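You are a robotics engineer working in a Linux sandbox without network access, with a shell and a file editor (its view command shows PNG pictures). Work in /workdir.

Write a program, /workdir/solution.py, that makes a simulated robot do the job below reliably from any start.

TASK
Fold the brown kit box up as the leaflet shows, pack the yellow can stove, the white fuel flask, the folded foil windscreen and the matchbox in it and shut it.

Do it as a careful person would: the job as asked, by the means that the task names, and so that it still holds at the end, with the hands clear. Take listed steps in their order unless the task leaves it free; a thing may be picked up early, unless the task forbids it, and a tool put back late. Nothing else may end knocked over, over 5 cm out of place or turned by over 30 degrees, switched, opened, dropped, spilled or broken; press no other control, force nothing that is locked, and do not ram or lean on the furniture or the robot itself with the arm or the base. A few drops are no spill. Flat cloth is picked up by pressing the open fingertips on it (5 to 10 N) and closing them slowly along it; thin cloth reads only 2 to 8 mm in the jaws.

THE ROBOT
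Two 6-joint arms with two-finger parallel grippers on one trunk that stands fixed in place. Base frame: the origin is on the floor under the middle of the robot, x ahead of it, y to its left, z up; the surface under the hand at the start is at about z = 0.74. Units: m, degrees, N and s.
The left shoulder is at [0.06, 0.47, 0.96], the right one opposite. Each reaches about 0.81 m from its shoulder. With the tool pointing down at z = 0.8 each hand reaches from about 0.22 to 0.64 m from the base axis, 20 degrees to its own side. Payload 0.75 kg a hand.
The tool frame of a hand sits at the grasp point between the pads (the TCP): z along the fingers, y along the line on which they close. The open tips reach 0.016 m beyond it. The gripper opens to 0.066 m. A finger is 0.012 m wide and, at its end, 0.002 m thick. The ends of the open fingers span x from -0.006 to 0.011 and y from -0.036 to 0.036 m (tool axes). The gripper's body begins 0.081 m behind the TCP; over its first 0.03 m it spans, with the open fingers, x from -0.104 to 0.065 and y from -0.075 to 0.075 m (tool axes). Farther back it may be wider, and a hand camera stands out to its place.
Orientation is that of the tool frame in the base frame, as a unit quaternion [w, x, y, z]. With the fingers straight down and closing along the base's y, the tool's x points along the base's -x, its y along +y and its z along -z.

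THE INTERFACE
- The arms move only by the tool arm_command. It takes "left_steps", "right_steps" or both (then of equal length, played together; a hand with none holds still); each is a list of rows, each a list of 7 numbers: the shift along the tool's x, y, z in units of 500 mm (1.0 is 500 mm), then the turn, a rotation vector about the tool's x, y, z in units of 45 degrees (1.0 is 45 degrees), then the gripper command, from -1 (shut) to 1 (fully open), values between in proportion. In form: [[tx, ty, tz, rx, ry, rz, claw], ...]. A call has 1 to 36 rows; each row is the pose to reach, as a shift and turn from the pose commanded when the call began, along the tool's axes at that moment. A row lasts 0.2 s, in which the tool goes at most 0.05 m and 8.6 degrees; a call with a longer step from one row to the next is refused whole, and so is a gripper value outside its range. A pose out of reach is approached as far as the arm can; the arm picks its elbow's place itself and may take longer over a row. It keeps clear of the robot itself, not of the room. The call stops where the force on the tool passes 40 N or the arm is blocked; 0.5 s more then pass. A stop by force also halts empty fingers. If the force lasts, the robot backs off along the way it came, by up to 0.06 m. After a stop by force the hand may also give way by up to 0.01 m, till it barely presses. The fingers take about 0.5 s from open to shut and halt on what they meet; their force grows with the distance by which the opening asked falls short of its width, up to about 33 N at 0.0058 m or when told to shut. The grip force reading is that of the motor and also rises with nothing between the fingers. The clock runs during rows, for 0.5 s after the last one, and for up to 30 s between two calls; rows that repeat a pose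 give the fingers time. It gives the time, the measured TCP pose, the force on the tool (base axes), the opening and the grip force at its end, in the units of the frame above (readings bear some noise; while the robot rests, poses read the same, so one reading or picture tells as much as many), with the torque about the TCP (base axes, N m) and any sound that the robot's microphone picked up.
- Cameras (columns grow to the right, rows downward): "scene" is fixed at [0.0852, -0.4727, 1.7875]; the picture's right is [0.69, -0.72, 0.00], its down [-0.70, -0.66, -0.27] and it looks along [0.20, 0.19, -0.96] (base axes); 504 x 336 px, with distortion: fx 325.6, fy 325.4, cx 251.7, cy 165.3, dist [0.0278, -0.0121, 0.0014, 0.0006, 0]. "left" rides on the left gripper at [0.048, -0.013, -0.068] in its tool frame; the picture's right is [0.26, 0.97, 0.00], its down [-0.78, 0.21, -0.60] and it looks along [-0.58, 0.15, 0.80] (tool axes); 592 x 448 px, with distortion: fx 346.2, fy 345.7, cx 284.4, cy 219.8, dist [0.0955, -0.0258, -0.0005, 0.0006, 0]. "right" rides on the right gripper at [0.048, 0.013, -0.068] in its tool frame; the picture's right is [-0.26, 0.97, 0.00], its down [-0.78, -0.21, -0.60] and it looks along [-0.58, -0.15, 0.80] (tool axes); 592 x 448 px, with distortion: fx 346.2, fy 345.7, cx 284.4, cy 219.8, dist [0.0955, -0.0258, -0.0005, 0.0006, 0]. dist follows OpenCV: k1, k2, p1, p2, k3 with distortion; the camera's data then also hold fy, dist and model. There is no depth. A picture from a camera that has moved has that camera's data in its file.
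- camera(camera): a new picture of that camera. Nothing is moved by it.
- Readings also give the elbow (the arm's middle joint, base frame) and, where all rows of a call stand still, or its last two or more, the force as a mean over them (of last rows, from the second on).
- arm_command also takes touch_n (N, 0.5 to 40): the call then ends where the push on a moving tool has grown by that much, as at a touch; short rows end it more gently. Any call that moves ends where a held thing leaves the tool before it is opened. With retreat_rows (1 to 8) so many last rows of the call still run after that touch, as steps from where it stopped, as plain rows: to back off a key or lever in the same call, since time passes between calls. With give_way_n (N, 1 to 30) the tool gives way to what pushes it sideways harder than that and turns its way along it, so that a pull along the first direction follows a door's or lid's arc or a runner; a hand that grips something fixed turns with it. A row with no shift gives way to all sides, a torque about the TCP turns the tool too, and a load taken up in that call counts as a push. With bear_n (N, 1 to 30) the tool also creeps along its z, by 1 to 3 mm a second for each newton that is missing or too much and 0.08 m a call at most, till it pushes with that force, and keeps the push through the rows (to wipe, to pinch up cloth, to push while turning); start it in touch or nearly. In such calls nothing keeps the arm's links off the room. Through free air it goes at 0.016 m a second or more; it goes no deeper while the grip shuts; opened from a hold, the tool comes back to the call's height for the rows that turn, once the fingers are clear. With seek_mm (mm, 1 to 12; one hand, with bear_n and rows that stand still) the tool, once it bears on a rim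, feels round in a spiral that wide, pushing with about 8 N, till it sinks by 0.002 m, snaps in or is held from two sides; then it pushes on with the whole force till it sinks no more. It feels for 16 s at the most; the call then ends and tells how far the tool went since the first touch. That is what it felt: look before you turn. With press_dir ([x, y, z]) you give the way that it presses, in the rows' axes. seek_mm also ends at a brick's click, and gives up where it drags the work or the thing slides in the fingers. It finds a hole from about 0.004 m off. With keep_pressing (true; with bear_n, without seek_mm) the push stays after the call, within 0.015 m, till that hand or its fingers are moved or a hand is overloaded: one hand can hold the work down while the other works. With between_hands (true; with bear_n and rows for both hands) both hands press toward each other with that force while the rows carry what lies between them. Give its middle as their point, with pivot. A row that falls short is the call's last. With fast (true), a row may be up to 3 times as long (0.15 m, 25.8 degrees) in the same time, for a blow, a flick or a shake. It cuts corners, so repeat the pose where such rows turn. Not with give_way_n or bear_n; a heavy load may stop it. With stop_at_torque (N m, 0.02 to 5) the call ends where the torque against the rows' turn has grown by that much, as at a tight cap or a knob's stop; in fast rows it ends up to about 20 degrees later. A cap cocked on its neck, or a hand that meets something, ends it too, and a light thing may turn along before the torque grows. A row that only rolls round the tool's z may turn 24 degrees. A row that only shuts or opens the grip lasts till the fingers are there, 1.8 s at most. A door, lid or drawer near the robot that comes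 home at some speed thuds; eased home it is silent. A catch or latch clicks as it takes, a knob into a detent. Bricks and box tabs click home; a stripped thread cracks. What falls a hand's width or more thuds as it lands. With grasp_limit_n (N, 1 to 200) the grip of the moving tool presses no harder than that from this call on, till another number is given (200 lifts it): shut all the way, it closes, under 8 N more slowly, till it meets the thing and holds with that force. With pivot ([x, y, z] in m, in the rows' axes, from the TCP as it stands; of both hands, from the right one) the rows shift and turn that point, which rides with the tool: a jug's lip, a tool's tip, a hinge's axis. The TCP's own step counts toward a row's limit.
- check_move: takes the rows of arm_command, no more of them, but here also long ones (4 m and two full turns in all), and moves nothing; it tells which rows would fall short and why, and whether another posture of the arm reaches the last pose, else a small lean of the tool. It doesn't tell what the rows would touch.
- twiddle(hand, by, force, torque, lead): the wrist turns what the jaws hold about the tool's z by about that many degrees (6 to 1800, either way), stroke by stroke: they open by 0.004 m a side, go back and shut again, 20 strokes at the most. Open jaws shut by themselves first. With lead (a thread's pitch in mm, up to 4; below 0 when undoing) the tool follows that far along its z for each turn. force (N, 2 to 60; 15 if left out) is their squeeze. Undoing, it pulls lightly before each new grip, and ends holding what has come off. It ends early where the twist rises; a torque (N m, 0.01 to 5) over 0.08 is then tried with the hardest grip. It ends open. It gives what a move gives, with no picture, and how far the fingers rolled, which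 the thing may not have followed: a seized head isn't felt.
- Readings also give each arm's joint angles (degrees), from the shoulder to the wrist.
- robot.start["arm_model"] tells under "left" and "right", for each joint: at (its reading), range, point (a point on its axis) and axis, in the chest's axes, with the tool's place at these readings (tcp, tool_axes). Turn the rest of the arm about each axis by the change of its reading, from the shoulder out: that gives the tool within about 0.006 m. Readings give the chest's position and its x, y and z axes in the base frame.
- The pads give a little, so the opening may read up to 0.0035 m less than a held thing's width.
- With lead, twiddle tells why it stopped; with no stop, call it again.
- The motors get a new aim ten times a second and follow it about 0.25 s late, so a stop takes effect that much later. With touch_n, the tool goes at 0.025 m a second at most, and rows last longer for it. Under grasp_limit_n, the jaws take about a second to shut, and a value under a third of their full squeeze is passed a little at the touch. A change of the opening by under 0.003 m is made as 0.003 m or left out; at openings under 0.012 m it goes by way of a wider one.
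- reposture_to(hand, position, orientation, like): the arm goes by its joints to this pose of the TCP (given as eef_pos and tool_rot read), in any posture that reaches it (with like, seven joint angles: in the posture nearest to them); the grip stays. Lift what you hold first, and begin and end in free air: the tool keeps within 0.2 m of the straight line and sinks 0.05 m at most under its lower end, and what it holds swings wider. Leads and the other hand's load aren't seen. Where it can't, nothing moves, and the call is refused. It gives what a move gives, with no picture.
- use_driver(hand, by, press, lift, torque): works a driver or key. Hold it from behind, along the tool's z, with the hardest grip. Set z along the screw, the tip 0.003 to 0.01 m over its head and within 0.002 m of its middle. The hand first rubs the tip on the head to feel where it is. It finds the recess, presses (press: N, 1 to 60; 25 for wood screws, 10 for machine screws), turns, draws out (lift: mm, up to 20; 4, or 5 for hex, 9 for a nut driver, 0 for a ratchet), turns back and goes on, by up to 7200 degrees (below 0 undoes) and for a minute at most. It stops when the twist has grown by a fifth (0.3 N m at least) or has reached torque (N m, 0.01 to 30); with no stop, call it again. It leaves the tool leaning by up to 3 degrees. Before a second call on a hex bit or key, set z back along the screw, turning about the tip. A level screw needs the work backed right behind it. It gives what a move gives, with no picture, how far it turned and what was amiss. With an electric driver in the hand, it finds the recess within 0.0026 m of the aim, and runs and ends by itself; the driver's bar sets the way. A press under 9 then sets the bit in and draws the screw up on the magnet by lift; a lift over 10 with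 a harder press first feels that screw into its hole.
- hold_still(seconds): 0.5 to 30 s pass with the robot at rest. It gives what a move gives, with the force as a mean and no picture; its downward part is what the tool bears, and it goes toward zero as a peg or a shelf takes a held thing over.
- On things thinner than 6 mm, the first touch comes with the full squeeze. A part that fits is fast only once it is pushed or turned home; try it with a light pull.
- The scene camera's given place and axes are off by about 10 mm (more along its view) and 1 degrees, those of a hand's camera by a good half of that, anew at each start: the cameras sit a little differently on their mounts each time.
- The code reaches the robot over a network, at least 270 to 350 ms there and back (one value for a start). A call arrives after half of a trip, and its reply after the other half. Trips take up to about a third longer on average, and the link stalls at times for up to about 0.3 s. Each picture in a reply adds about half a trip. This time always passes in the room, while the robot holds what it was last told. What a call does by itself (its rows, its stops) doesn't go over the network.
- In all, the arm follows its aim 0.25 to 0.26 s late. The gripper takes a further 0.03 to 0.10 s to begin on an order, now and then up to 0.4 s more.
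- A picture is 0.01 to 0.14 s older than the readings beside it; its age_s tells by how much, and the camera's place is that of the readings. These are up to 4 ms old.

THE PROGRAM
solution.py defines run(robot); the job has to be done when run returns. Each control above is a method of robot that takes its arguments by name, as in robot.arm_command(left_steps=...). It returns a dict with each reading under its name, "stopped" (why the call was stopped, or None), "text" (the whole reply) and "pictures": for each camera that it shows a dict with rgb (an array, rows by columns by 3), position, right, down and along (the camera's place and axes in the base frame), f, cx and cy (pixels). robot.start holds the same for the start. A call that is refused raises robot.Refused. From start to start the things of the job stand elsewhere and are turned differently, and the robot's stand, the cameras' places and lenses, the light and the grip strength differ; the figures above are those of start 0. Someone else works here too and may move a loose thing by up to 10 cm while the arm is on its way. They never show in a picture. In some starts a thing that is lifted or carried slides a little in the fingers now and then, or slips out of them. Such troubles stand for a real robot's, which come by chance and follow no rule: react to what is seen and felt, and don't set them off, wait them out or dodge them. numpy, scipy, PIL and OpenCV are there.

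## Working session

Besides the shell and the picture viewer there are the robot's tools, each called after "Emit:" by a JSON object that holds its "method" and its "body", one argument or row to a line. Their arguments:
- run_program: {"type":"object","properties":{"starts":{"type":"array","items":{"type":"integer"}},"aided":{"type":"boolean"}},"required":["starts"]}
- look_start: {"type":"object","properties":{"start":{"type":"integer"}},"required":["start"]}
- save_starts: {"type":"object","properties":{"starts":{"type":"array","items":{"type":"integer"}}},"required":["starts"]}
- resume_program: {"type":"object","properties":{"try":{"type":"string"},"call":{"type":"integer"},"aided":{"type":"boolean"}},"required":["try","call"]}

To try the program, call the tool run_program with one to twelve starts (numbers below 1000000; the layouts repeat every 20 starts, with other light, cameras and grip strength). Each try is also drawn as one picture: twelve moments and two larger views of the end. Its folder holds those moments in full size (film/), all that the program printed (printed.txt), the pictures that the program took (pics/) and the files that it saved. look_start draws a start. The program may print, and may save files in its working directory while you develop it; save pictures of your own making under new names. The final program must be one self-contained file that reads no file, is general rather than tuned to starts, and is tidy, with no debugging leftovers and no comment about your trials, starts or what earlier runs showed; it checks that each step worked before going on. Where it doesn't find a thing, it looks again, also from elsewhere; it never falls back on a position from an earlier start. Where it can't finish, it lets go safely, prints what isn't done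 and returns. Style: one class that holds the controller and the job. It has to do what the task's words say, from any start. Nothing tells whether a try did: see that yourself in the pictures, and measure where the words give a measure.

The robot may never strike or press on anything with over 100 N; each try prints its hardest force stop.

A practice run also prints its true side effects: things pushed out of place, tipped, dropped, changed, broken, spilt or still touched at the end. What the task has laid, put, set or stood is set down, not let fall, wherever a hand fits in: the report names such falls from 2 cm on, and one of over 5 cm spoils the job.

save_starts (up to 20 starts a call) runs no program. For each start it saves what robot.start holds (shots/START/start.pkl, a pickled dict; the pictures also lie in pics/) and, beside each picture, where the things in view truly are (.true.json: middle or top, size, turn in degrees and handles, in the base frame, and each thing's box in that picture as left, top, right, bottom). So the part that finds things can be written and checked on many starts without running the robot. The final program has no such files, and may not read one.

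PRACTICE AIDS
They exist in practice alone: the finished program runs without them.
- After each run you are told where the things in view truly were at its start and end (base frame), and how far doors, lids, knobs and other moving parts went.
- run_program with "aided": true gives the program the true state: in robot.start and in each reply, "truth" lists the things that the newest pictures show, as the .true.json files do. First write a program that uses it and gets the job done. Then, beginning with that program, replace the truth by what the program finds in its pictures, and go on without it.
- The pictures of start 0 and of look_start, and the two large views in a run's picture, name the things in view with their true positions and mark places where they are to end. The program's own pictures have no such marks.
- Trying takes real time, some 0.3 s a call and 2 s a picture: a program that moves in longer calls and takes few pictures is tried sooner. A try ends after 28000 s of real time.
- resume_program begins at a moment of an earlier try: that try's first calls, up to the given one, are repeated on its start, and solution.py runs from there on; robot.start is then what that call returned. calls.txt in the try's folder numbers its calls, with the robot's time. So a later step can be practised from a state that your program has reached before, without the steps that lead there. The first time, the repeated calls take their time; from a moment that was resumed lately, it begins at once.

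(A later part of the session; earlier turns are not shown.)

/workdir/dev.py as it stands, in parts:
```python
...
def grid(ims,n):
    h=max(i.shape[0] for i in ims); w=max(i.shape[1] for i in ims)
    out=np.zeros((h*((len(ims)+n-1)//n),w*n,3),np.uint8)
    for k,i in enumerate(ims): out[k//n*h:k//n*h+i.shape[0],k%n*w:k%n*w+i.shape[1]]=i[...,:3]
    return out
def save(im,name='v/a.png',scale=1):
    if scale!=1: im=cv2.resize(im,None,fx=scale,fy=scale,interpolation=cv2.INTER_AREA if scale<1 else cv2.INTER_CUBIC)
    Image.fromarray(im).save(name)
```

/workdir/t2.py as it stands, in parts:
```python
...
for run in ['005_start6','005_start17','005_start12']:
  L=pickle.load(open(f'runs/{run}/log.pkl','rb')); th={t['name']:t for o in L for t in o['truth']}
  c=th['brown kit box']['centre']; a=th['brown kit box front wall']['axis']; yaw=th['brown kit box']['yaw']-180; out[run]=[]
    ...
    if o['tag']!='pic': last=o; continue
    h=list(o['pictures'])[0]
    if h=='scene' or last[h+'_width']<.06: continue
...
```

```bash
cd /workdir; mkdir -p src; cat > src/p0_head.py <<'E'
"""Fold a roll-end mailer box, pack four goods in it and shut it."""
import cv2
import numpy as np
from scipy.ndimage import gaussian_filter1d
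from scipy.spatial.transform import Rotation

# ---- arms: waist, shoulder, elbow, forearm roll, wrist pitch, tool roll (degrees)
HANDS = ('left', 'right')
SHOULDER = {'left': np.array([.06, .47, .96]), 'right': np.array([.06, -.47, .96])}
MIRROR = {'left': np.array([-1, 1, 1, -1, 1, -1]), 'right': np.ones(6)}
UPPER, FORE, HAND = np.hypot(.06, .3), .3, .1998
BEND = np.degrees(np.arctan2(.06, .3))
Q_LOW = np.array([-170, -95, 24, -168, -100, -168])
Q_HIGH = np.array([170, 67, 172, 168, 122, 168])
FRICTION = np.array([.2, .52, .5, .14, .15, .3])     # how far each joint trails its command
STIFFNESS = np.array([1.4, 4.5, 4., .4, .8, .3])     # N m per degree
OPEN, TIP = .066, .0155
DOWN = np.diag([-1., 1., -1.])
X, Y, Z = np.eye(3)


def rot(axis, degrees):
    c, s = np.cos(np.radians(degrees)), np.sin(np.radians(degrees))
    x, y, z = axis
    k = np.array([[0, -z, y], [z, 0, -x], [-y, x, 0]])
    return np.eye(3) + s * k + (1 - c) * k @ k


def from_rotvec(v):
    return Rotation.from_rotvec(v).as_matrix()


def to_rotvec(m):
    return Rotation.from_matrix(m).as_rotvec()


def unit(v):
    return np.asarray(v, float) / np.linalg.norm(v)


def tool_frame(along, closing):
    """Tool axes from the direction of the fingers and the line on which they close."""
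    z = unit(along)
    y = unit(closing - z * np.dot(closing, z))
    return np.array([np.cross(y, z), y, z]).T


def links(hand, q):
    """Tool pose, and a point and the axis of each joint."""
    a = rot(Z, q[0])
    elbow = SHOULDER[hand] + a @ rot(Y, q[1]) @ [.06, 0, .3]
    b = a @ rot(Y, q[1] + q[2] - 90)
    wrist = elbow + b[:, 0] * FORE
    c = b @ rot(X, q[3]) @ rot(Y, q[4])
    axes = c @ rot(X, q[5]) @ rot(Y, 90)
    return (wrist + axes[:, 2] * HAND, axes,
            np.array([SHOULDER[hand], SHOULDER[hand], elbow, wrist, wrist, wrist]),
            np.array([a[:, 2], a[:, 1], a[:, 1], b[:, 0], c[:, 1], c[:, 0]]))


def forward(hand, q):
    return links(hand, q)[:2]


def inverse(hand, p, axes, near=None):
    """Joint angles for a tool pose; a pose beyond reach shows as a straight elbow."""
    w = p - axes[:, 2] * HAND - SHOULDER[hand]
    d = np.clip(np.linalg.norm(w), .02, UPPER + FORE - 1e-5)
    waist = np.degrees(np.arctan2(w[1], w[0]))
    inner = np.degrees(np.arccos((UPPER ** 2 + FORE ** 2 - d * d) / (2 * UPPER * FORE)))
    lift = np.degrees(np.arccos((UPPER ** 2 + d * d - FORE ** 2) / (2 * UPPER * d)))
    shoulder = 90 - np.degrees(np.arctan2(w[2], np.hypot(w[0], w[1]))) - lift - BEND
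    elbow = 180 - inner + BEND
    m = (rot(Z, waist) @ rot(Y, shoulder + elbow - 90)).T @ axes @ rot(Y, -90)
    wrist = np.degrees([np.arctan2(m[1, 0], -m[2, 0]), np.arccos(np.clip(m[0, 0], -1, 1)),
                        np.arctan2(m[0, 1], m[0, 2])])
    if near is not None:
        both = np.array([wrist, wrist * [1, -1, 1] + [180, 0, 180]])
        both = (both - near[3:] + 180) % 360 - 180 + near[3:]
        wrist = both[np.abs(both - near[3:]).sum(1).argmin()]
    return np.array([waist, shoulder, elbow, *wrist])


def joint_margin(q):
    return np.minimum(q - Q_LOW, Q_HIGH - q).min(-1)


def gravity_sag(hand, q):
    """How far the joints hang below their command."""
    _, axes, points, joint_axes = links(hand, q)
    masses = [((points[1] + points[2]) / 2, .8, 1), ((points[2] + points[3]) / 2, .9, 2),
              (points[3] + axes[:, 2] * .09, .9, 5)]
    torque = np.array([sum(joint_axes[j] @ np.cross(c - points[j], -9.8 * m * Z)
                           for c, m, last in masses if j <= last) for j in range(6)])
    return torque * [0, .08, .15, .7, .25, 0]


E
cat > src/p1_motion.py <<'E'
class Trouble(Exception):
    """A step did not work."""


class KitBoxPacker:
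    def __init__(self, robot):
        self.robot = robot
        self.reply = robot.start
        self.offset = {h: np.zeros(6) for h in HANDS}    # true joint angles less their readings
        self.command, self.target, self.lag, self.trim, self.push, self.opening = {}, {}, {}, {}, {}, {}
        for hand in HANDS:
            self.resync(hand)
            self.opening[hand] = OPEN

    # ------------------------------------------------------------------ motion
    def read_pose(self, hand):
        w, x, y, z = self.reply[hand + '_tool_rot']
        return np.array(self.reply[hand + '_eef_pos']), Rotation.from_quat([x, y, z, w]).as_matrix()

    def read_joints(self, hand):
        coarse = np.delete(self.reply[hand + '_joint angles'], 2) * MIRROR[hand]
        return inverse(hand, self.read_pose(hand)[0], forward(hand, coarse)[1], coarse)

    def pose(self, hand):
        """Where the tool truly is."""
        return forward(hand, self.read_joints(hand) + self.offset[hand])

    def aim(self, hand):
        """Where the tool was last sent."""
        return forward(hand, self.target[hand] + self.offset[hand])

    def resync(self, hand):
        self.command[hand] = self.read_pose(hand)
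        self.target[hand] = self.read_joints(hand)
        self.lag[hand], self.trim[hand], self.push[hand] = np.zeros(6), np.zeros(6), np.zeros(3)

    def reposture(self, hand, q):
        """Go to a posture by the robot's own joint move, which also fixes the commanded pose."""
        p, axes = forward(hand, q)
        x, y, z, w = Rotation.from_matrix(axes).as_quat()
        self.reply = self.robot.reposture_to(hand=hand, position=list(p), orientation=[w, x, y, z],
                                             like=list(np.insert(q * MIRROR[hand], 2, 0)))
        self.resync(hand)
        self.command[hand] = p, axes

    def line(self, hand, way, step, turn):
        """Rows (joints, opening, push) through the poses of way; None keeps a value."""
        (p0, r0), q = self.aim(hand), self.target[hand] + self.offset[hand]
        opening, push0, rows = self.opening[hand], self.push[hand], []
        for point in way:
            p, r, wide, push = (*point, None, None, None)[:4]
            p, r = p0 if p is None else np.asarray(p, float), r0 if r is None else r
            opening = opening if wide is None else wide
            push = push0 if push is None else np.asarray(push, float)
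            v = to_rotvec(r0.T @ r)
            n = int(max(np.linalg.norm(p - p0) / step, np.degrees(np.linalg.norm(v)) / turn,
                        np.linalg.norm(push - push0) / 4)) + 1
            for s in np.arange(1, n + 1) / n:
                q = inverse(hand, p0 + s * (p - p0), r0 @ from_rotvec(s * v), q)
                rows.append((q - self.offset[hand], opening, push0 + s * (push - push0)))
            p0, r0, push0 = p, r, push
        return rows

    def commanded(self, hand, q, push):
        """The pose to command so that the joints come to rest at q and the tips push as asked."""
        self.lag[hand] = np.clip(self.lag[hand] + 4 * (q - self.target[hand]), -FRICTION, FRICTION)
        self.target[hand], self.push[hand] = q, push
        p, axes, points, joint_axes = links(hand, q)
        torque = (joint_axes * np.cross(p + axes[:, 2] * TIP - points, push)).sum(1)
        return forward(hand, q + self.lag[hand] + self.trim[hand] - gravity_sag(hand, q) + torque / STIFFNESS)

    def play(self, rows, **options):
        """Send rows (a list for each hand); returns why the robot stopped early, or None."""
        count = max(map(len, rows.values()))
        queue = {}
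        for hand, own in rows.items():
            if min(joint_margin(q) for q, _, _ in own) < -4:
                raise Trouble(f'a move is beyond the reach of the {hand} arm')
            own = own + own[-1:] * (count - len(own))
            queue[hand] = [(*self.commanded(hand, q, push), wide) for q, wide, push in own]
        queue = self.subdivide(queue)
        while next(iter(queue.values())):
            steps, last = {}, {}
            for hand, poses in queue.items():
                p0, r0 = self.command[hand]
                steps[hand] = [[*(r0.T @ (p - p0) / .5), *np.degrees(to_rotvec(r0.T @ r)) / 45,
                                float(np.clip(2 * wide / OPEN - 1, -1, 1))] for p, r, wide in poses[:36]]
            n = min(next((i for i, row in enumerate(own) if np.linalg.norm(row[3:6]) > 3.6), 36)
                    for own in steps.values())
            self.reply = self.robot.arm_command(**{h + '_steps': own[:n] for h, own in steps.items()}, **options)
            for hand, poses in queue.items():
                *self.command[hand], self.opening[hand] = poses[:n][-1]
                del poses[:n]
            short = next((f'{key}: {self.reply[key]}' for key in self.reply if 'out of reach' in key), None)
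            if self.reply['stopped'] or short:
                for hand in queue:
                    self.resync(hand)
                return self.reply['stopped'] or short
        return None

    def subdivide(self, queue):
        """Split the rows that are longer than the robot takes."""
        out = {hand: [] for hand in queue}
        before = {hand: self.command[hand] for hand in queue}
        for row in zip(*queue.values()):
            steps = {hand: (p - before[hand][0], to_rotvec(before[hand][1].T @ r), wide)
                     for hand, (p, r, wide) in zip(queue, row)}
            n = 1 + int(max(max(np.linalg.norm(d) / .048, np.linalg.norm(v) / .146) for d, v, _ in steps.values()))
            for hand, (d, v, wide) in steps.items():
                p0, r0 = before[hand]
                out[hand] += [(p0 + d * s, r0 @ from_rotvec(v * s), wide) for s in np.arange(1, n + 1) / n]
                before[hand] = out[hand][-1][:2]
        return out

    def move(self, hand, *way, step=.02, turn=6, rest=0, **options):
        rows = self.line(hand, way, step, turn)
        return self.play({hand: rows + rows[-1:] * rest}, **options)

    def swing(self, hand, p, axes, opening=None):
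        """Go to a pose along a straight line in joint space."""
        q0, q1 = self.target[hand], inverse(hand, np.asarray(p, float), axes) - self.offset[hand]
        p0, r0 = forward(hand, q0)
        n = 1 + int(max(np.abs(q1 - q0).max() / 7, np.linalg.norm(p - p0) / .04))
        wide = self.opening[hand] if opening is None else opening
        return self.play({hand: [(q0 + (q1 - q0) * s, wide, np.zeros(3)) for s in np.arange(1, n + 1) / n]})

    def settle(self, hand, tolerance=.001, tries=3):
        """In free air, work off what the tool is left off its aim by the joints' friction."""
        for _ in range(tries):
            miss = self.target[hand] - self.read_joints(hand)
            if np.linalg.norm(self.aim(hand)[0] - self.pose(hand)[0]) < tolerance:
                break
            off = np.abs(miss) > .04
            turned = off & (miss * self.lag[hand] < 0)
            self.trim[hand] += np.where(off & ~turned, miss, 0)
            self.lag[hand] = np.where(off, np.sign(miss) * FRICTION, self.lag[hand])
            self.move(hand, (None,), rest=1)

E
cat > src/d_log.py <<'E'
import pickle
SHORT={'front wall':'F','wall top':'T','inner wall':'I','right side':'SR','left side':'SL','right front ear':'eRF','left front ear':'eLF','right back ear':'eRB','left back ear':'eLB','back wall':'B','lid':'L','left lid wing':'wL','right lid wing':'wR','lid flap':'fl'}
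class Spy:
    def __init__(s,robot):
        s.r=robot; s.start=robot.start; s.Refused=robot.Refused; s.log=[dict(robot.start,call='start',n=0)]; s.th={}; s.out=open('out.txt','w'); s.note(robot.start); s.owner=None
    def note(s,o):
        s.last=o
        for t in o.get('truth') or []: s.th[t['name']]=t
    def __getattr__(s,name):
        f=getattr(s.r,name)
        def g(**k):
            o=f(**k); s.note(o); s.log.append(dict(o,call=name,n=len(s.log),args={a:b for a,b in k.items() if not a.endswith('steps')},snap=s.owner.snap() if s.owner else None)); return o
        return g
    def angles(s):
        return ' '.join(f"{SHORT[t['name'][14:]]}={t['now']:.0f}" for t in sorted(s.last.get('truth') or [],key=lambda t:list(SHORT).index(t['name'][14:]) if t['name'][14:] in SHORT else 0) if 'now' in t and t['name'][14:] in SHORT and abs(t['now'])>.9)
class Dev(KitBoxPacker):
    def snap(s): return dict(target=dict(s.target),command=dict(s.command),offset=dict(s.offset))
    def tbox(s):
        t=s.robot.th['brown kit box']; return np.array([*t['centre'][:2],.74]),rot(Z,t['yaw']-180)
    def say(s,tag='',h='right'):
        o=s.reply; t=s.robot.th.get('brown kit box',dict(centre=[0]*3,yaw=0,tilt=0)); e=(s.pose(h)[0]-s.aim(h)[0])*1e3
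        ex=[f'{k}:{v}' for k,v in o.items() if k not in s.robot.start and 'allow a turn' not in k and 'mean' not in k]
        f=lambda v,n=0:'['+' '.join(f'{a:.{n}f}' for a in v)+']'
        print(f"#{len(s.robot.log)-1} {tag} t{o['t']:.0f} {h[0]} e{f(e,1)} F{f(o[h+'_contact_force'])} w{o[h+'_width']*1e3:.1f}/{o[h+'_finger_force']:.0f} box{f(np.array(t['centre'])*1e3)}{(t['yaw'])%360-180:.0f}/{t['tilt']}",s.robot.angles(),o['stopped'] or '',*ex,file=s.robot.out,flush=True)
    def pic(s,*cams):
        for c in cams: s.robot.camera(camera=c)
def run(robot):
    spy=Spy(robot); c=Dev(spy); spy.owner=c
    try: job(c)
    finally: pickle.dump(spy.log,open('log.pkl','wb'))
E
cat > e3.py <<'E'
def job(c):
    c.offset['right']=np.array([1.66,0.04,-0.31,-3.89,0.5,1.74])
    c.reposture('right',c.target['right']+[-50,0,0,0,0,-50]); c.say('repo'); c.pic('scene')
    o,B=c.tbox(); W=lambda x,y,z:o+B@[x,y,z]; h='right'
    def ip(x,z,th,w,side=1,y=0):
        R=B@rot(Y,-side*th)@tool_frame(-Z,X)
        return W(side*x,y,z)-R@[0,-side*w/2,TIP],R
    c.swing(h,*ip(.091,.08,0,.066)); c.say('above'); c.pic('right')
    c.move(h,ip(.091,.02,-3,.066),step=.01); c.say('low'); c.settle(h); c.say('settled'); c.pic('right')
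    for z in(.012,.009,.006,.003,0):
        c.move(h,ip(.091,z,-3,.066),step=.002); c.say(f'z{z}')
    c.pic('right')
    c.move(h,(*ip(.091,.003,-3,.066),None,[0,0,-5])); c.say('push')
    c.move(h,(*ip(.091,.003,-3,.058),0),grasp_limit_n=4,rest=5); c.say('close'); c.pic('right')
    for th in(0,5,10,20,30,40):
        c.move(h,ip(.091,.003,th,.058),turn=2); c.say(f'th{th}')
    c.pic('right','scene')
    c.move(h,(*ip(.091,.003,40,.066),.066),rest=3); c.say('open')
    c.move(h,(*ip(.091,.1,40,.066),.066,[0,0,0])); c.say('up'); c.pic('right','scene')
E
cat > mk.sh <<'E'
#!/bin/bash
cd /workdir; cat src/p[0-8]*.py src/d_log.py $1 > solution.py; python3 -c "import ast;ast.parse(open('solution.py').read())"
E
cat > last.sh <<'E'
#!/bin/bash
cd /workdir; n=$(ls runs | tail -1 | cut -c1-3); for d in runs/${n}_*; do echo == $d; cat $d/out.txt; done
E
chmod +x mk.sh last.sh; ./mk.sh e3.py
```

```text
(no output)
```

Emit:
{"method": "run_program", "body": {
  "starts": [17],
  "aided": true
}}

```text
start 17: the program crashed; ended at 34 s after 23 calls; force stops 0; side effects: none; picture: runs/006_start17/film.png
truly, at the start (base frame, m): brown kit box middle [0.409, -0.329, 0.741], turned -179.0 degrees; yellow can stove middle [0.402, -0.044, 0.772], turned 110.0 degrees; brown kit box inside top [0.409, -0.331, 0.743], turned -179.0 degrees; white fuel flask middle [0.473, 0.025, 0.761], turned 110.0 degrees; folded foil windscreen middle [0.553, 0.054, 0.758], turned 110.0 degrees; matchbox middle [0.373, 0.036, 0.757], turned -160.0 degrees; brown kit box front wall middle [0.407, -0.206, 0.741], turned to -0.0 degrees (shut 90.0, open 0.0); brown kit box wall top middle [0.406, -0.176, 0.741], turned to -0.0 degrees (shut 90.0, open 0.0);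 brown kit box right side middle [0.286, -0.331, 0.741], turned to 0.0 degrees (shut 90.0, open 0.0); brown kit box inner wall middle [0.405, -0.146, 0.741], turned to -0.0 degrees (shut 90.0, open 0.0); brown kit box right front ear middle [0.284, -0.209, 0.741], turned to -0.0 degrees (shut 90.0, open 0.0); brown kit box left side middle [0.532, -0.326, 0.741], turned to 0.0 degrees (shut 90.0, open 0.0); brown kit box left front ear middle [0.53, -0.204, 0.741], turned to -0.0 degrees (shut 90.0, open 0.0); brown kit box back wall middle [0.412, -0.452, 0.741], turned to -0.0 degrees (shut 90.0, open 0.0); brown kit box right back ear middle [0.289, -0.454, 0.741], turned to 0.0 degrees (shut 90.0, open 0.0); brown kit box left back ear middle [0.535, -0.449, 0.741], turned to 0.0 degrees (shut 90.0, open 0.0)
truly, at the end (base frame, m): brown kit box middle [0.417, -0.328, 0.742], turned -180.0 degrees; yellow can stove middle [0.402, -0.044, 0.772], turned 110.0 degrees; brown kit box inside top [0.417, -0.33, 0.743], turned -180.0 degrees; white fuel flask middle [0.473, 0.025, 0.761], turned 110.0 degrees; folded foil windscreen middle [0.553, 0.054, 0.758], turned 110.0 degrees; matchbox middle [0.373, 0.036, 0.757], turned -160.0 degrees; brown kit box left side middle [0.54, -0.327, 0.742], turned to 0.0 degrees (shut 90.0, open 0.0); brown kit box left back ear middle [0.541, -0.449, 0.742], turned to 0.0 degrees (shut 90.0, open 0.0); brown kit box left front ear middle [0.539, -0.204, 0.742], turned to 0.0 degrees (shut 90.0, open 0.0); brown kit box back wall middle [0.418, -0.451, 0.742], turned to -0.0 degrees (shut 90.0, open 0.0); brown kit box front wall middle [0.416, -0.205, 0.742], turned to 0.0 degrees (shut 90.0, open 0.0); brown kit box wall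 top middle [0.416, -0.175, 0.742], turned to 0.0 degrees (shut 90.0, open 0.0); box leaflet middle [0.719, -0.344, 0.873], turned -87.0 degrees; brown kit box inner wall middle [0.416, -0.145, 0.742], turned to 0.0 degrees (shut 90.0, open 0.0); brown kit box right side middle [0.294, -0.329, 0.741], turned to -0.0 degrees (shut 90.0, open 0.0); brown kit box left lid wing middle [0.532, -0.572, 0.742], turned to 0.0 degrees (shut 90.0, open 0.0)
truly, parts that move: brown kit box front wall turns from 90 (shut) to 0 (open) degrees: -0 at the start, -0 to -0 on the way, 0 at the end; brown kit box wall top turns from 90 (shut) to 0 (open) degrees: -0 at the start, -0 to -0 on the way, 0 at the end; brown kit box right side turns from 90 (shut) to 0 (open) degrees: 0 at the start, 0 to 0 on the way, -0 at the end; brown kit box inner wall turns from 90 (shut) to 0 (open) degrees: -0 at the start, -0 to -0 on the way, 0 at the end; brown kit box right front ear turns from 90 (shut) to 0 (open) degrees: -0 at the start, -0 to -0 on the way, -0 at the end; brown kit box left side turns from 90 (shut) to 0 (open) degrees: 0 at the start, 0 to 8.5 on the way, 0 at the end; brown kit box left front ear turns from 90 (shut) to 0 (open) degrees: -0 at the start, -0 to -0 on the way, 0 at the end; brown kit box back wall turns from 90 (shut) to 0 (open) degrees: -0 at the start, -0 to -0 on the way, -0 at the end
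Traceback (most recent call last):
  File "solution.py", line 264, in run
    try: job(c)
         ~~~^^^
  File "solution.py", line 281, in job
    c.move(h,ip(.091,.003,th,.058),turn=2); c.say(f'th{th}')
    ~~~~~~^^^^^^^^^^^^^^^^^^^^^^^^^^^^^^^^
  File "solution.py", line 214, in move
    return self.play({hand: rows + rows[-1:] * rest}, **options)
           ~~~~~~~~~^^^^^^^^^^^^^^^^^^^^^^^^^^^^^^^^^^^^^^^^^^^^
  File "solution.py", line 175, in play
    raise Trouble(f'a move is beyond the reach of the {hand} arm')
<run_path>.Trouble: a move is beyond the reach of the right arm
```

```bash
cd /workdir; ./last.sh
```

```text
== runs/006_start17
#1 repo t2 r e[0.0 0.0 0.0] F[0 0 2] w66.0/0 box[409 -329 741]1/0  
#3 above t7 r e[0.2 1.1 -2.7] F[-10 -2 2] w66.0/0 box[409 -329 741]1/0  
#5 low t10 r e[-0.7 0.7 -1.8] F[-11 -1 2] w66.0/0 box[409 -329 741]1/0  
#8 settled t13 r e[-0.5 -0.4 -1.6] F[9 2 -1] w66.0/0 box[409 -329 741]1/0  
#10 z0.012 t16 r e[-2.2 -1.3 -3.0] F[-2 -1 3] w66.0/0 box[409 -329 741]1/0  
#11 z0.009 t17 r e[-2.1 -1.1 -2.7] F[-2 -1 3] w66.0/0 box[409 -329 741]1/0  
#12 z0.006 t18 r e[-2.2 -0.9 -0.4] F[-5 -2 7] w65.8/0 box[409 -329 741]1/0  
#13 z0.003 t19 r e[-1.9 -1.0 2.4] F[-8 -3 11] w65.3/0 box[409 -329 741]1/0  
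#14 z0 t21 r e[-1.7 -0.9 5.3] F[-11 -4 14] w65.1/0 box[409 -329 741]1/0  
#16 push t22 r e[-1.8 -1.1 2.4] F[-3 -1 8] w65.1/0 box[409 -329 741]1/0  
#17 close t24 r e[1.0 -1.0 2.2] F[4 -1 5] w54.5/5 box[409 -329 741]1/0  
#19 th0 t26 r e[1.1 -1.0 1.9] F[8 1 7] w54.5/4 box[409 -329 741]1/0 SL=3 
#20 th5 t28 r e[1.1 -1.0 1.9] F[10 2 5] w54.5/4 box[409 -329 741]1/0 SL=8 
#21 th10 t30 r e[-2.4 -1.1 0.3] F[1 -0 7] w41.2/0 box[411 -329 741]1/0  
#22 th20 t32 r e[-5.1 -1.7 -5.6] F[6 2 -1] w12.0/0 box[417 -328 741]1/0  
#23 th30 t34 r e[-6.9 -3.9 -10.5] F[7 2 -6] w0.0/0 box[417 -328 742]0/0  
```

```bash
cd /workdir; cat > show.py <<'E'
import sys,glob
from dev import *
def load(run=None):
    d=sorted(glob.glob('runs/*'))[-1] if run is None else sorted(glob.glob(f'runs/{run}*'))[0]
    return pickle.load(open(d+'/log.pkl','rb'))
if __name__=='__main__':
    a=sys.argv[1:]; L=load(None if a[0]=='-' else a[0]); sc=float(a[1]); n=int(a[2]); sel=[int(i) for i in a[3:]]
    ims=[]
    for o in L[1:]:
        for c,p in (o.get('pictures') or {}).items():
            if sel and o['n'] not in sel: continue
            im=(p['rgb'][::-1,::-1] if c!='scene' else cv2.resize(p['rgb'],(592,395))).copy(); cv2.putText(im,f"{o['n']}{c[0]}",(5,30),0,1,(0,255,0),2); ims.append(im)
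    save(grid(ims,n),scale=sc)
E
python3 show.py - .7 3 9 15 18; python3 - <<'E'
from show import *
for o in load():
    if 'right_joint angles' in o and o['n']>16: print(o['n'],o['right_joint angles'])
E
```

```text
17 [14.9, 45.2, 0.0, 79.7, 4.6, 57.7, 103.5]
19 [15.2, 43.3, 0.0, 83.2, 3.9, 53.3, 104.2]
20 [15.9, 40.2, 0.0, 89.0, 1.7, 45.7, 106.3]
21 [16.5, 37.4, 0.0, 95.0, -0.5, 38.2, 108.6]
22 [18.1, 34.1, 0.0, 104.6, -11.0, 24.1, 119.7]
23 [19.8, 32.1, 0.0, 113.3, -48.1, 12.6, 158.0]
```

View /workdir/v/a.png

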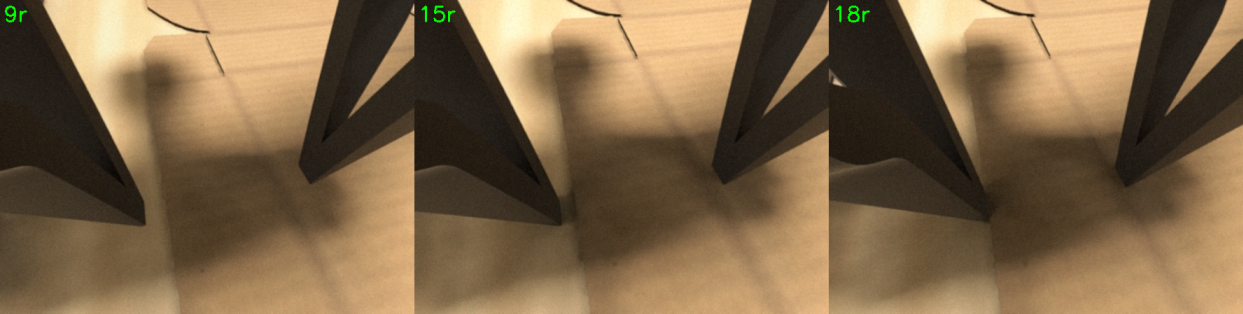

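```bash
cd /workdir; cat > e3.py <<'E'
def job(c):
    c.offset['right']=np.array([1.66,0.04,-0.31,-3.89,0.5,1.74])
    c.reposture('right',c.target['right']+[-50,0,0,0,0,-50]); c.say('repo'); c.pic('scene')
    o,B=c.tbox(); W=lambda x,y,z:o+B@[x,y,z]; h='right'
    def ip(x,z,th,w,side=-1,y=0):
        R=B@rot(Y,-side*th)@tool_frame(-Z,X)
        return W(side*x,y,z)-R@[0,-side*w/2,TIP],R
    c.swing(h,*ip(.089,.08,0,.066)); c.say('above')
    c.move(h,ip(.089,.012,-3,.066),step=.01); c.say('low'); c.pic('right')
    c.move(h,(*ip(.089,.004,-3,.066),None,[0,0,-10])); c.say('push')
    c.move(h,(*ip(.089,.004,-3,.058),0),grasp_limit_n=10,rest=3); c.say('close'); c.pic('right')
    for th in(5,12,20,28,35):
        c.move(h,*[ip(.089,.004,t,.058) for t in (th-4,th)],turn=5); c.say(f'th{th}')
    c.pic('right','scene')
    c.move(h,(None,None,.066),rest=3); c.say('open')
    c.move(h,(*ip(.091,.1,35,.066),.066,[0,0,0])); c.say('up'); c.pic('right','scene')
E
./mk.sh e3.py
```

```text
(no output)
```

Emit:
{"method": "run_program", "body": {
  "starts": [17],
  "aided": true
}}

```text
start 17: the program ran to its end; ended at 31 s after 19 calls; force stops 0; side effects: none; picture: runs/007_start17/film.png
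truly, at the start (base frame, m): brown kit box middle [0.409, -0.329, 0.741], turned -179.0 degrees; yellow can stove middle [0.402, -0.044, 0.772], turned 110.0 degrees; brown kit box inside top [0.409, -0.331, 0.743], turned -179.0 degrees; white fuel flask middle [0.473, 0.025, 0.761], turned 110.0 degrees; folded foil windscreen middle [0.553, 0.054, 0.758], turned 110.0 degrees; matchbox middle [0.373, 0.036, 0.757], turned -160.0 degrees; brown kit box front wall middle [0.407, -0.206, 0.741], turned to -0.0 degrees (shut 90.0, open 0.0); brown kit box wall top middle [0.406, -0.176, 0.741], turned to -0.0 degrees (shut 90.0, open 0.0); brown kit box right side middle [0.286, -0.331, 0.741], turned to 0.0 degrees (shut 90.0, open 0.0); brown kit box inner wall middle [0.405, -0.146, 0.741], turned to -0.0 degrees (shut 90.0, open 0.0); brown kit box right front ear middle [0.284, -0.209, 0.741], turned to -0.0 degrees (shut 90.0, open 0.0); brown kit box left side middle [0.532, -0.326, 0.741], turned to 0.0 degrees (shut 90.0, open 0.0); brown kit box left front ear middle [0.53, -0.204, 0.741], turned to -0.0 degrees (shut 90.0, open 0.0); brown kit box back wall middle [0.412, -0.452, 0.741], turned to -0.0 degrees (shut 90.0, open 0.0); brown kit box right back ear middle [0.289, -0.454, 0.741], turned to 0.0 degrees (shut 90.0, open 0.0); brown kit box left back ear middle [0.535, -0.449, 0.741], turned to 0.0 degrees (shut 90.0, open 0.0)
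truly, at the end (base frame, m): brown kit box middle [0.414, -0.327, 0.742], turned -179.0 degrees; yellow can stove middle [0.402, -0.044, 0.772], turned 110.0 degrees; white fuel flask middle [0.473, 0.025, 0.761], turned 110.0 degrees; folded foil windscreen middle [0.553, 0.054, 0.758], turned 110.0 degrees; matchbox middle [0.373, 0.036, 0.757], turned -160.0 degrees; brown kit box right side middle [0.292, -0.33, 0.749], turned to 15.7 degrees (shut 90.0, open 0.0); brown kit box right back ear middle [0.295, -0.453, 0.749], turned to 0.0 degrees (shut 90.0, open 0.0); brown kit box right front ear middle [0.289, -0.208, 0.749], turned to 0.0 degrees (shut 90.0, open 0.0); brown kit box back wall middle [0.417, -0.451, 0.741], turned to -0.0 degrees (shut 90.0, open 0.0); brown kit box front wall middle [0.411, -0.204, 0.742], turned to 0.1 degrees (shut 90.0, open 0.0); brown kit box wall top middle [0.41, -0.174, 0.742], turned to -0.0 degrees (shut 90.0, open 0.0); brown kit box inner wall middle [0.41, -0.145, 0.742], turned to -0.0 degrees (shut 90.0, open 0.0); brown kit box left side middle [0.537, -0.325, 0.742], turned to -0.0 degrees (shut 90.0, open 0.0); brown kit box right lid wing middle [0.307, -0.575, 0.742], turned to 0.0 degrees (shut 90.0, open 0.0); brown kit box left back ear middle [0.54, -0.447, 0.742], turned to 0.0 degrees (shut 90.0, open 0.0); brown kit box left front ear middle [0.534, -0.202, 0.742], turned to 0.0 degrees (shut 90.0, open 0.0)
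truly, parts that move: brown kit box front wall turns from 90 (shut) to 0 (open) degrees: -0 at the start, -0 to 0.2 on the way, 0.1 at the end; brown kit box wall top turns from 90 (shut) to 0 (open) degrees: -0 at the start, -0 to -0 on the way, -0 at the end; brown kit box right side turns from 90 (shut) to 0 (open) degrees: 0 at the start, 0 to 39.4 on the way, 15.7 at the end; brown kit box inner wall turns from 90 (shut) to 0 (open) degrees: -0 at the start, -0 to -0 on the way, -0 at the end; brown kit box right front ear turns from 90 (shut) to 0 (open) degrees: -0 at the start, -0 to -0 on the way, 0 at the end; brown kit box left side turns from 90 (shut) to 0 (open) degrees: 0 at the start, 0 to 0 on the way, -0 at the end; brown kit box left front ear turns from 90 (shut) to 0 (open) degrees: -0 at the start, -0 to -0 on the way, 0 at the end; brown kit box back wall turns from 90 (shut) to 0 (open) degrees: -0 at the start, -0 to 0.1 on the way, -0 at the end
```

```bash
cd /workdir; ./last.sh
```

```text
== runs/007_start17
#1 repo t2 r e[0.0 0.0 0.0] F[0 0 2] w66.0/0 box[409 -329 741]1/0  
#3 above t7 r e[-1.3 -0.5 -1.6] F[6 3 -3] w66.0/0 box[409 -329 741]1/0  
#4 low t10 r e[-2.7 -1.8 -1.6] F[1 -1 4] w66.0/0 box[409 -329 741]1/0  
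#6 push t12 r e[-4.5 -2.8 0.8] F[0 -3 31] w66.0/0 box[409 -329 742]1/0  
#7 close t13 r e[-3.9 -2.5 1.0] F[-16 -8 27] w54.5/10 box[409 -329 741]1/0  
#9 th5 t15 r e[-3.7 -2.3 0.6] F[-13 -8 28] w54.3/8 box[409 -328 741]1/0 SR=8 
#10 th12 t16 r e[-3.7 -2.4 0.4] F[-14 -6 26] w54.1/7 box[409 -328 741]1/0 SR=16 
#11 th20 t18 r e[-3.1 -2.5 0.6] F[-12 -6 25] w53.6/8 box[409 -328 741]1/0 SR=24 
#12 th28 t19 r e[-2.7 -2.6 0.6] F[-13 -5 25] w53.1/9 box[409 -328 741]1/0 SR=33 
#13 th35 t21 r e[-2.6 -2.5 0.2] F[-12 -5 24] w52.7/8 box[409 -328 741]1/0 SR=39 
#16 open t28 r e[-4.4 -2.4 3.4] F[-11 -4 30] w61.9/0 box[411 -327 741]2/0 SR=16 
#17 up t30 r e[1.0 -0.5 -2.6] F[0 0 -6] w65.8/0 box[414 -327 742]1/0 SR=16 
```

```bash
cd /workdir
cat > e3.py <<'E'
def job(c):
    c.offset['right']=np.array([1.66,0.04,-0.31,-3.89,0.5,1.74])
    c.reposture('right',c.target['right']+[-50,0,0,0,0,-50]); c.pic('scene')
    o,B=c.tbox(); W=lambda x,y,z:o+B@[x,y,z]; h='right'
    def ip(x,z,th,w,side=-1,y=0):
        R=B@rot(Y,-side*th)@tool_frame(-Z,X)
        return W(side*x,y,z)-R@[0,-side*w/2,TIP],R
    def arc(x,z,a,b,w): return [ip(x,z,t,w) for t in np.linspace(a,b,int(abs(b-a)/5)+2)]
    z=.006
    c.swing(h,*ip(.089,.08,0,.066))
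    c.move(h,ip(.089,.012,-3,.066),step=.01); c.pic('right')
    c.move(h,(*ip(.089,z,-3,.066),None,[0,0,-10])); c.say('push')
    c.move(h,(*ip(.089,z,-3,.058),0),grasp_limit_n=10,rest=3); c.say('close')
    c.move(h,*arc(.089,z,-3,50,.058)); c.say('s1')
    c.move(h,(*ip(.089,.012,50,.066),.066,[0,0,0]),rest=2); c.say('open')
    c.move(h,*arc(.089,.012,50,0,.066)); c.say('back'); c.pic('right'); o,B=c.tbox()
    c.move(h,(*ip(.089,z,0,.066),None,[0,0,-10])); c.say('push')
    for w in(.055,.05,.045,.04,.03,.02,.01,0):
        c.move(h,(*ip(.093,z,0,w),w),rest=1); c.say(f'w{w}')
    c.pic('right')
    def release(th,tag):
        c.move(h,(*ip(.085,.015,th,.05),.05,[0,0,0]),rest=2);
        if th: c.move(h,*arc(.08,.015,th,0,.05))
        c.say(tag)
    release(0,'rel')
    c.robot.hold_still(seconds=10); c.reply=c.robot.last; c.say('wait10')
    for th,wait in((0,0),(0,20),(0,0),(15,0),(25,0),(35,0)):
        o,B=c.tbox()
        c.move(h,(*ip(.093,.008,0,0),0),rest=3)
        if th: c.move(h,*arc(.093,.008,0,th,0))
        c.say(f'pinch{th}')
        if wait: c.reply=c.robot.hold_still(seconds=wait); c.say('held')
        release(th,'rel')
    c.robot.hold_still(seconds=20); c.reply=c.robot.last; c.say('wait20')
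    c.move(h,(*ip(.08,.12,0,.066),.066)); c.pic('right','scene'); c.say('end')
E
./mk.sh e3.py
```

```text
(no output)
```

Emit:
{"method": "run_program", "body": {
  "starts": [17],
  "aided": true
}}

```text
start 17: the program ran to its end; ended at 130 s after 46 calls; force stops 0; side effects: none; picture: runs/008_start17/film.png
truly, at the start (base frame, m): brown kit box middle [0.409, -0.329, 0.741], turned -179.0 degrees; yellow can stove middle [0.402, -0.044, 0.772], turned 110.0 degrees; brown kit box inside top [0.409, -0.331, 0.743], turned -179.0 degrees; white fuel flask middle [0.473, 0.025, 0.761], turned 110.0 degrees; folded foil windscreen middle [0.553, 0.054, 0.758], turned 110.0 degrees; matchbox middle [0.373, 0.036, 0.757], turned -160.0 degrees; brown kit box front wall middle [0.407, -0.206, 0.741], turned to -0.0 degrees (shut 90.0, open 0.0); brown kit box wall top middle [0.406, -0.176, 0.741], turned to -0.0 degrees (shut 90.0, open 0.0); brown kit box right side middle [0.286, -0.331, 0.741], turned to 0.0 degrees (shut 90.0, open 0.0); brown kit box inner wall middle [0.405, -0.146, 0.741], turned to -0.0 degrees (shut 90.0, open 0.0); brown kit box right front ear middle [0.284, -0.209, 0.741], turned to -0.0 degrees (shut 90.0, open 0.0); brown kit box left side middle [0.532, -0.326, 0.741], turned to 0.0 degrees (shut 90.0, open 0.0); brown kit box left front ear middle [0.53, -0.204, 0.741], turned to -0.0 degrees (shut 90.0, open 0.0); brown kit box back wall middle [0.412, -0.452, 0.741], turned to -0.0 degrees (shut 90.0, open 0.0); brown kit box right back ear middle [0.289, -0.454, 0.741], turned to 0.0 degrees (shut 90.0, open 0.0); brown kit box left back ear middle [0.535, -0.449, 0.741], turned to 0.0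 degrees (shut 90.0, open 0.0)
truly, at the end (base frame, m): brown kit box middle [0.594, -0.33, 0.742], turned 177.0 degrees; yellow can stove middle [0.402, -0.044, 0.772], turned 110.0 degrees; brown kit box inside top [0.594, -0.331, 0.743], turned 177.0 degrees; white fuel flask middle [0.473, 0.025, 0.761], turned 110.0 degrees; folded foil windscreen middle [0.553, 0.054, 0.758], turned 110.0 degrees; matchbox middle [0.373, 0.036, 0.757], turned -160.0 degrees; brown kit box right side middle [0.472, -0.323, 0.749], turned to 15.6 degrees (shut 90.0, open 0.0); brown kit box right back ear middle [0.465, -0.446, 0.749], turned to -0.0 degrees (shut 90.0, open 0.0); brown kit box right front ear middle [0.478, -0.201, 0.749], turned to -0.2 degrees (shut 90.0, open 0.0); brown kit box back wall middle [0.587, -0.453, 0.741], turned to -0.0 degrees (shut 90.0, open 0.0); brown kit box front wall middle [0.6, -0.207, 0.742], turned to 0.0 degrees (shut 90.0, open 0.0); brown kit box wall top middle [0.602, -0.177, 0.742], turned to -0.0 degrees (shut 90.0, open 0.0); brown kit box inner wall middle [0.603, -0.147, 0.742], turned to 0.0 degrees (shut 90.0, open 0.0); brown kit box right lid wing middle [0.468, -0.568, 0.742], turned to 0.1 degrees (shut 90.0, open 0.0); brown kit box left side middle [0.717, -0.336, 0.742], turned to 0.0 degrees (shut 90.0, open 0.0); brown kit box lid middle [0.581, -0.571, 0.741], turned to 0.0 degrees (shut 90.0, open 0.0)
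truly, parts that move: brown kit box front wall turns from 90 (shut) to 0 (open) degrees: -0 at the start, -0 to 0.3 on the way, 0 at the end; brown kit box wall top turns from 90 (shut) to 0 (open) degrees: -0 at the start, -0 to -0 on the way, -0 at the end; brown kit box right side turns from 90 (shut) to 0 (open) degrees: 0 at the start, 0 to 47.5 on the way, 15.6 at the end; brown kit box inner wall turns from 90 (shut) to 0 (open) degrees: -0 at the start, -0 to -0 on the way, 0 at the end; brown kit box right front ear turns from 90 (shut) to 0 (open) degrees: -0 at the start, -0.2 to -0 on the way, -0.2 at the end; brown kit box left side turns from 90 (shut) to 0 (open) degrees: 0 at the start, 0 to 0.2 on the way, 0 at the end; brown kit box left front ear turns from 90 (shut) to 0 (open) degrees: -0 at the start, -0 to -0 on the way, -0 at the end; brown kit box back wall turns from 90 (shut) to 0 (open) degrees: -0 at the start, -0.7 to -0 on the way, -0 at the end
```

```bash
cd /workdir; ./last.sh
```

```text
== runs/008_start17
#6 push t12 r e[-4.8 -2.8 -1.1] F[-4 -4 25] w66.0/0 box[409 -329 741]1/0  
#7 close t13 r e[-4.1 -2.6 -1.0] F[-11 -5 18] w55.2/9 box[408 -329 741]1/0  
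#8 s1 t16 r e[-1.4 -1.9 -5.5] F[-8 -2 12] w42.1/0 box[411 -328 741]1/0 SR=20 
#9 open t18 r e[-2.9 -0.4 -3.4] F[5 1 -7] w66.0/0 box[414 -328 743]0/1 SR=20 
#10 back t22 r e[-1.6 -0.6 -1.2] F[6 2 -6] w66.0/0 box[415 -329 742]0/0 SR=20 
#12 push t24 r e[-4.1 -1.6 -1.3] F[-11 -5 19] w64.9/0 box[415 -329 741]0/0 SR=20 
#13 w0.055 t25 r e[-1.2 -1.4 -1.3] F[-6 -4 16] w55.9/0 box[415 -329 741]0/0 SR=20 
#14 w0.05 t27 r e[-1.9 -1.3 -1.2] F[-4 -2 15] w51.5/8 box[415 -329 741]0/0 SR=20 
#15 w0.045 t28 r e[-4.3 -1.3 -1.3] F[-10 -4 18] w51.5/8 box[415 -329 741]0/0 SR=20 
#16 w0.04 t29 r e[-6.6 -1.3 -1.1] F[-14 -4 21] w51.5/8 box[415 -329 741]0/0 SR=20 
#17 w0.03 t31 r e[-7.1 -0.1 -1.1] F[-12 -3 22] w49.7/8 box[420 -327 741]0/0 SR=21 
#18 w0.02 t33 r e[-7.1 0.5 -1.0] F[-15 -3 24] w48.1/9 box[426 -326 741]1/0 SR=21 
#19 w0.01 t35 r e[-6.2 1.0 -1.2] F[-11 -2 20] w47.6/10 box[432 -325 741]1/0 SR=21 
#20 w0 t36 r e[-6.7 1.4 -1.4] F[-14 -2 21] w47.4/9 box[436 -324 741]1/0 SR=22 
#22 rel t38 r e[-1.8 -2.4 -1.4] F[6 1 -6] w50.4/0 box[435 -326 742]1/0 SR=21 
#23 wait10 t49 r e[-2.8 -2.4 -1.0] F[4 1 -5] w50.4/0 box[435 -326 742]1/0 SR=21 
#24 pinch0 t51 r e[0.9 0.8 1.1] F[-4 -0 10] w36.3/7 box[471 -325 741]1/0 SR=21 
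#25 rel t53 r e[-1.6 -2.5 -2.2] F[7 1 -5] w49.9/0 box[468 -325 742]1/0 SR=19 
#26 pinch0 t55 r e[-1.3 2.3 0.7] F[-8 -1 9] w37.5/9 box[502 -322 742]1/0 SR=18 
#27 held t76 r e[-0.0 2.2 0.8] F[-5 0 9] w37.3/10 box[503 -322 741]1/0 SR=18 
#28 rel t77 r e[-1.8 -1.7 -2.6] F[7 2 -5] w50.4/0 box[501 -323 742]2/0 SR=17 
#29 pinch0 t79 r e[-1.9 1.7 0.8] F[-9 -2 7] w36.6/9 box[536 -325 742]0/0 SR=16 
#30 rel t81 r e[-2.1 -1.6 -3.1] F[7 2 -4] w49.7/0 box[532 -325 742]0/0 SR=15 
#32 pinch15 t85 r e[3.0 3.3 8.5] F[-11 -2 16] w36.1/10 box[570 -326 741]-2/0 SR=29 
#34 rel t88 r e[-2.0 -2.1 -3.5] F[9 1 -6] w50.1/0 box[556 -327 742]-1/0 SR=15 
#36 pinch25 t92 r e[4.8 2.4 13.2] F[-11 -4 20] w37.0/8 box[593 -329 741]-4/0 SR=39 
#38 rel t96 r e[-2.2 -1.5 -4.8] F[8 2 -6] w49.9/0 box[576 -329 742]-2/0 SR=15 
#40 pinch35 t101 r e[8.9 2.0 19.0] F[-7 -4 22] w34.7/8 box[615 -331 741]-5/0 SR=48 
#42 rel t105 r e[-1.8 -0.9 -5.4] F[9 2 -5] w49.7/0 box[594 -330 742]-3/0 SR=16 
#43 wait20 t126 r e[-2.9 -0.5 -3.4] F[4 -0 -3] w49.7/0 box[594 -330 742]-3/0 SR=16 
#46 end t128 r e[0.8 -0.4 -5.0] F[2 -1 -4] w65.8/0 box[594 -330 742]-3/0 SR=16 
```

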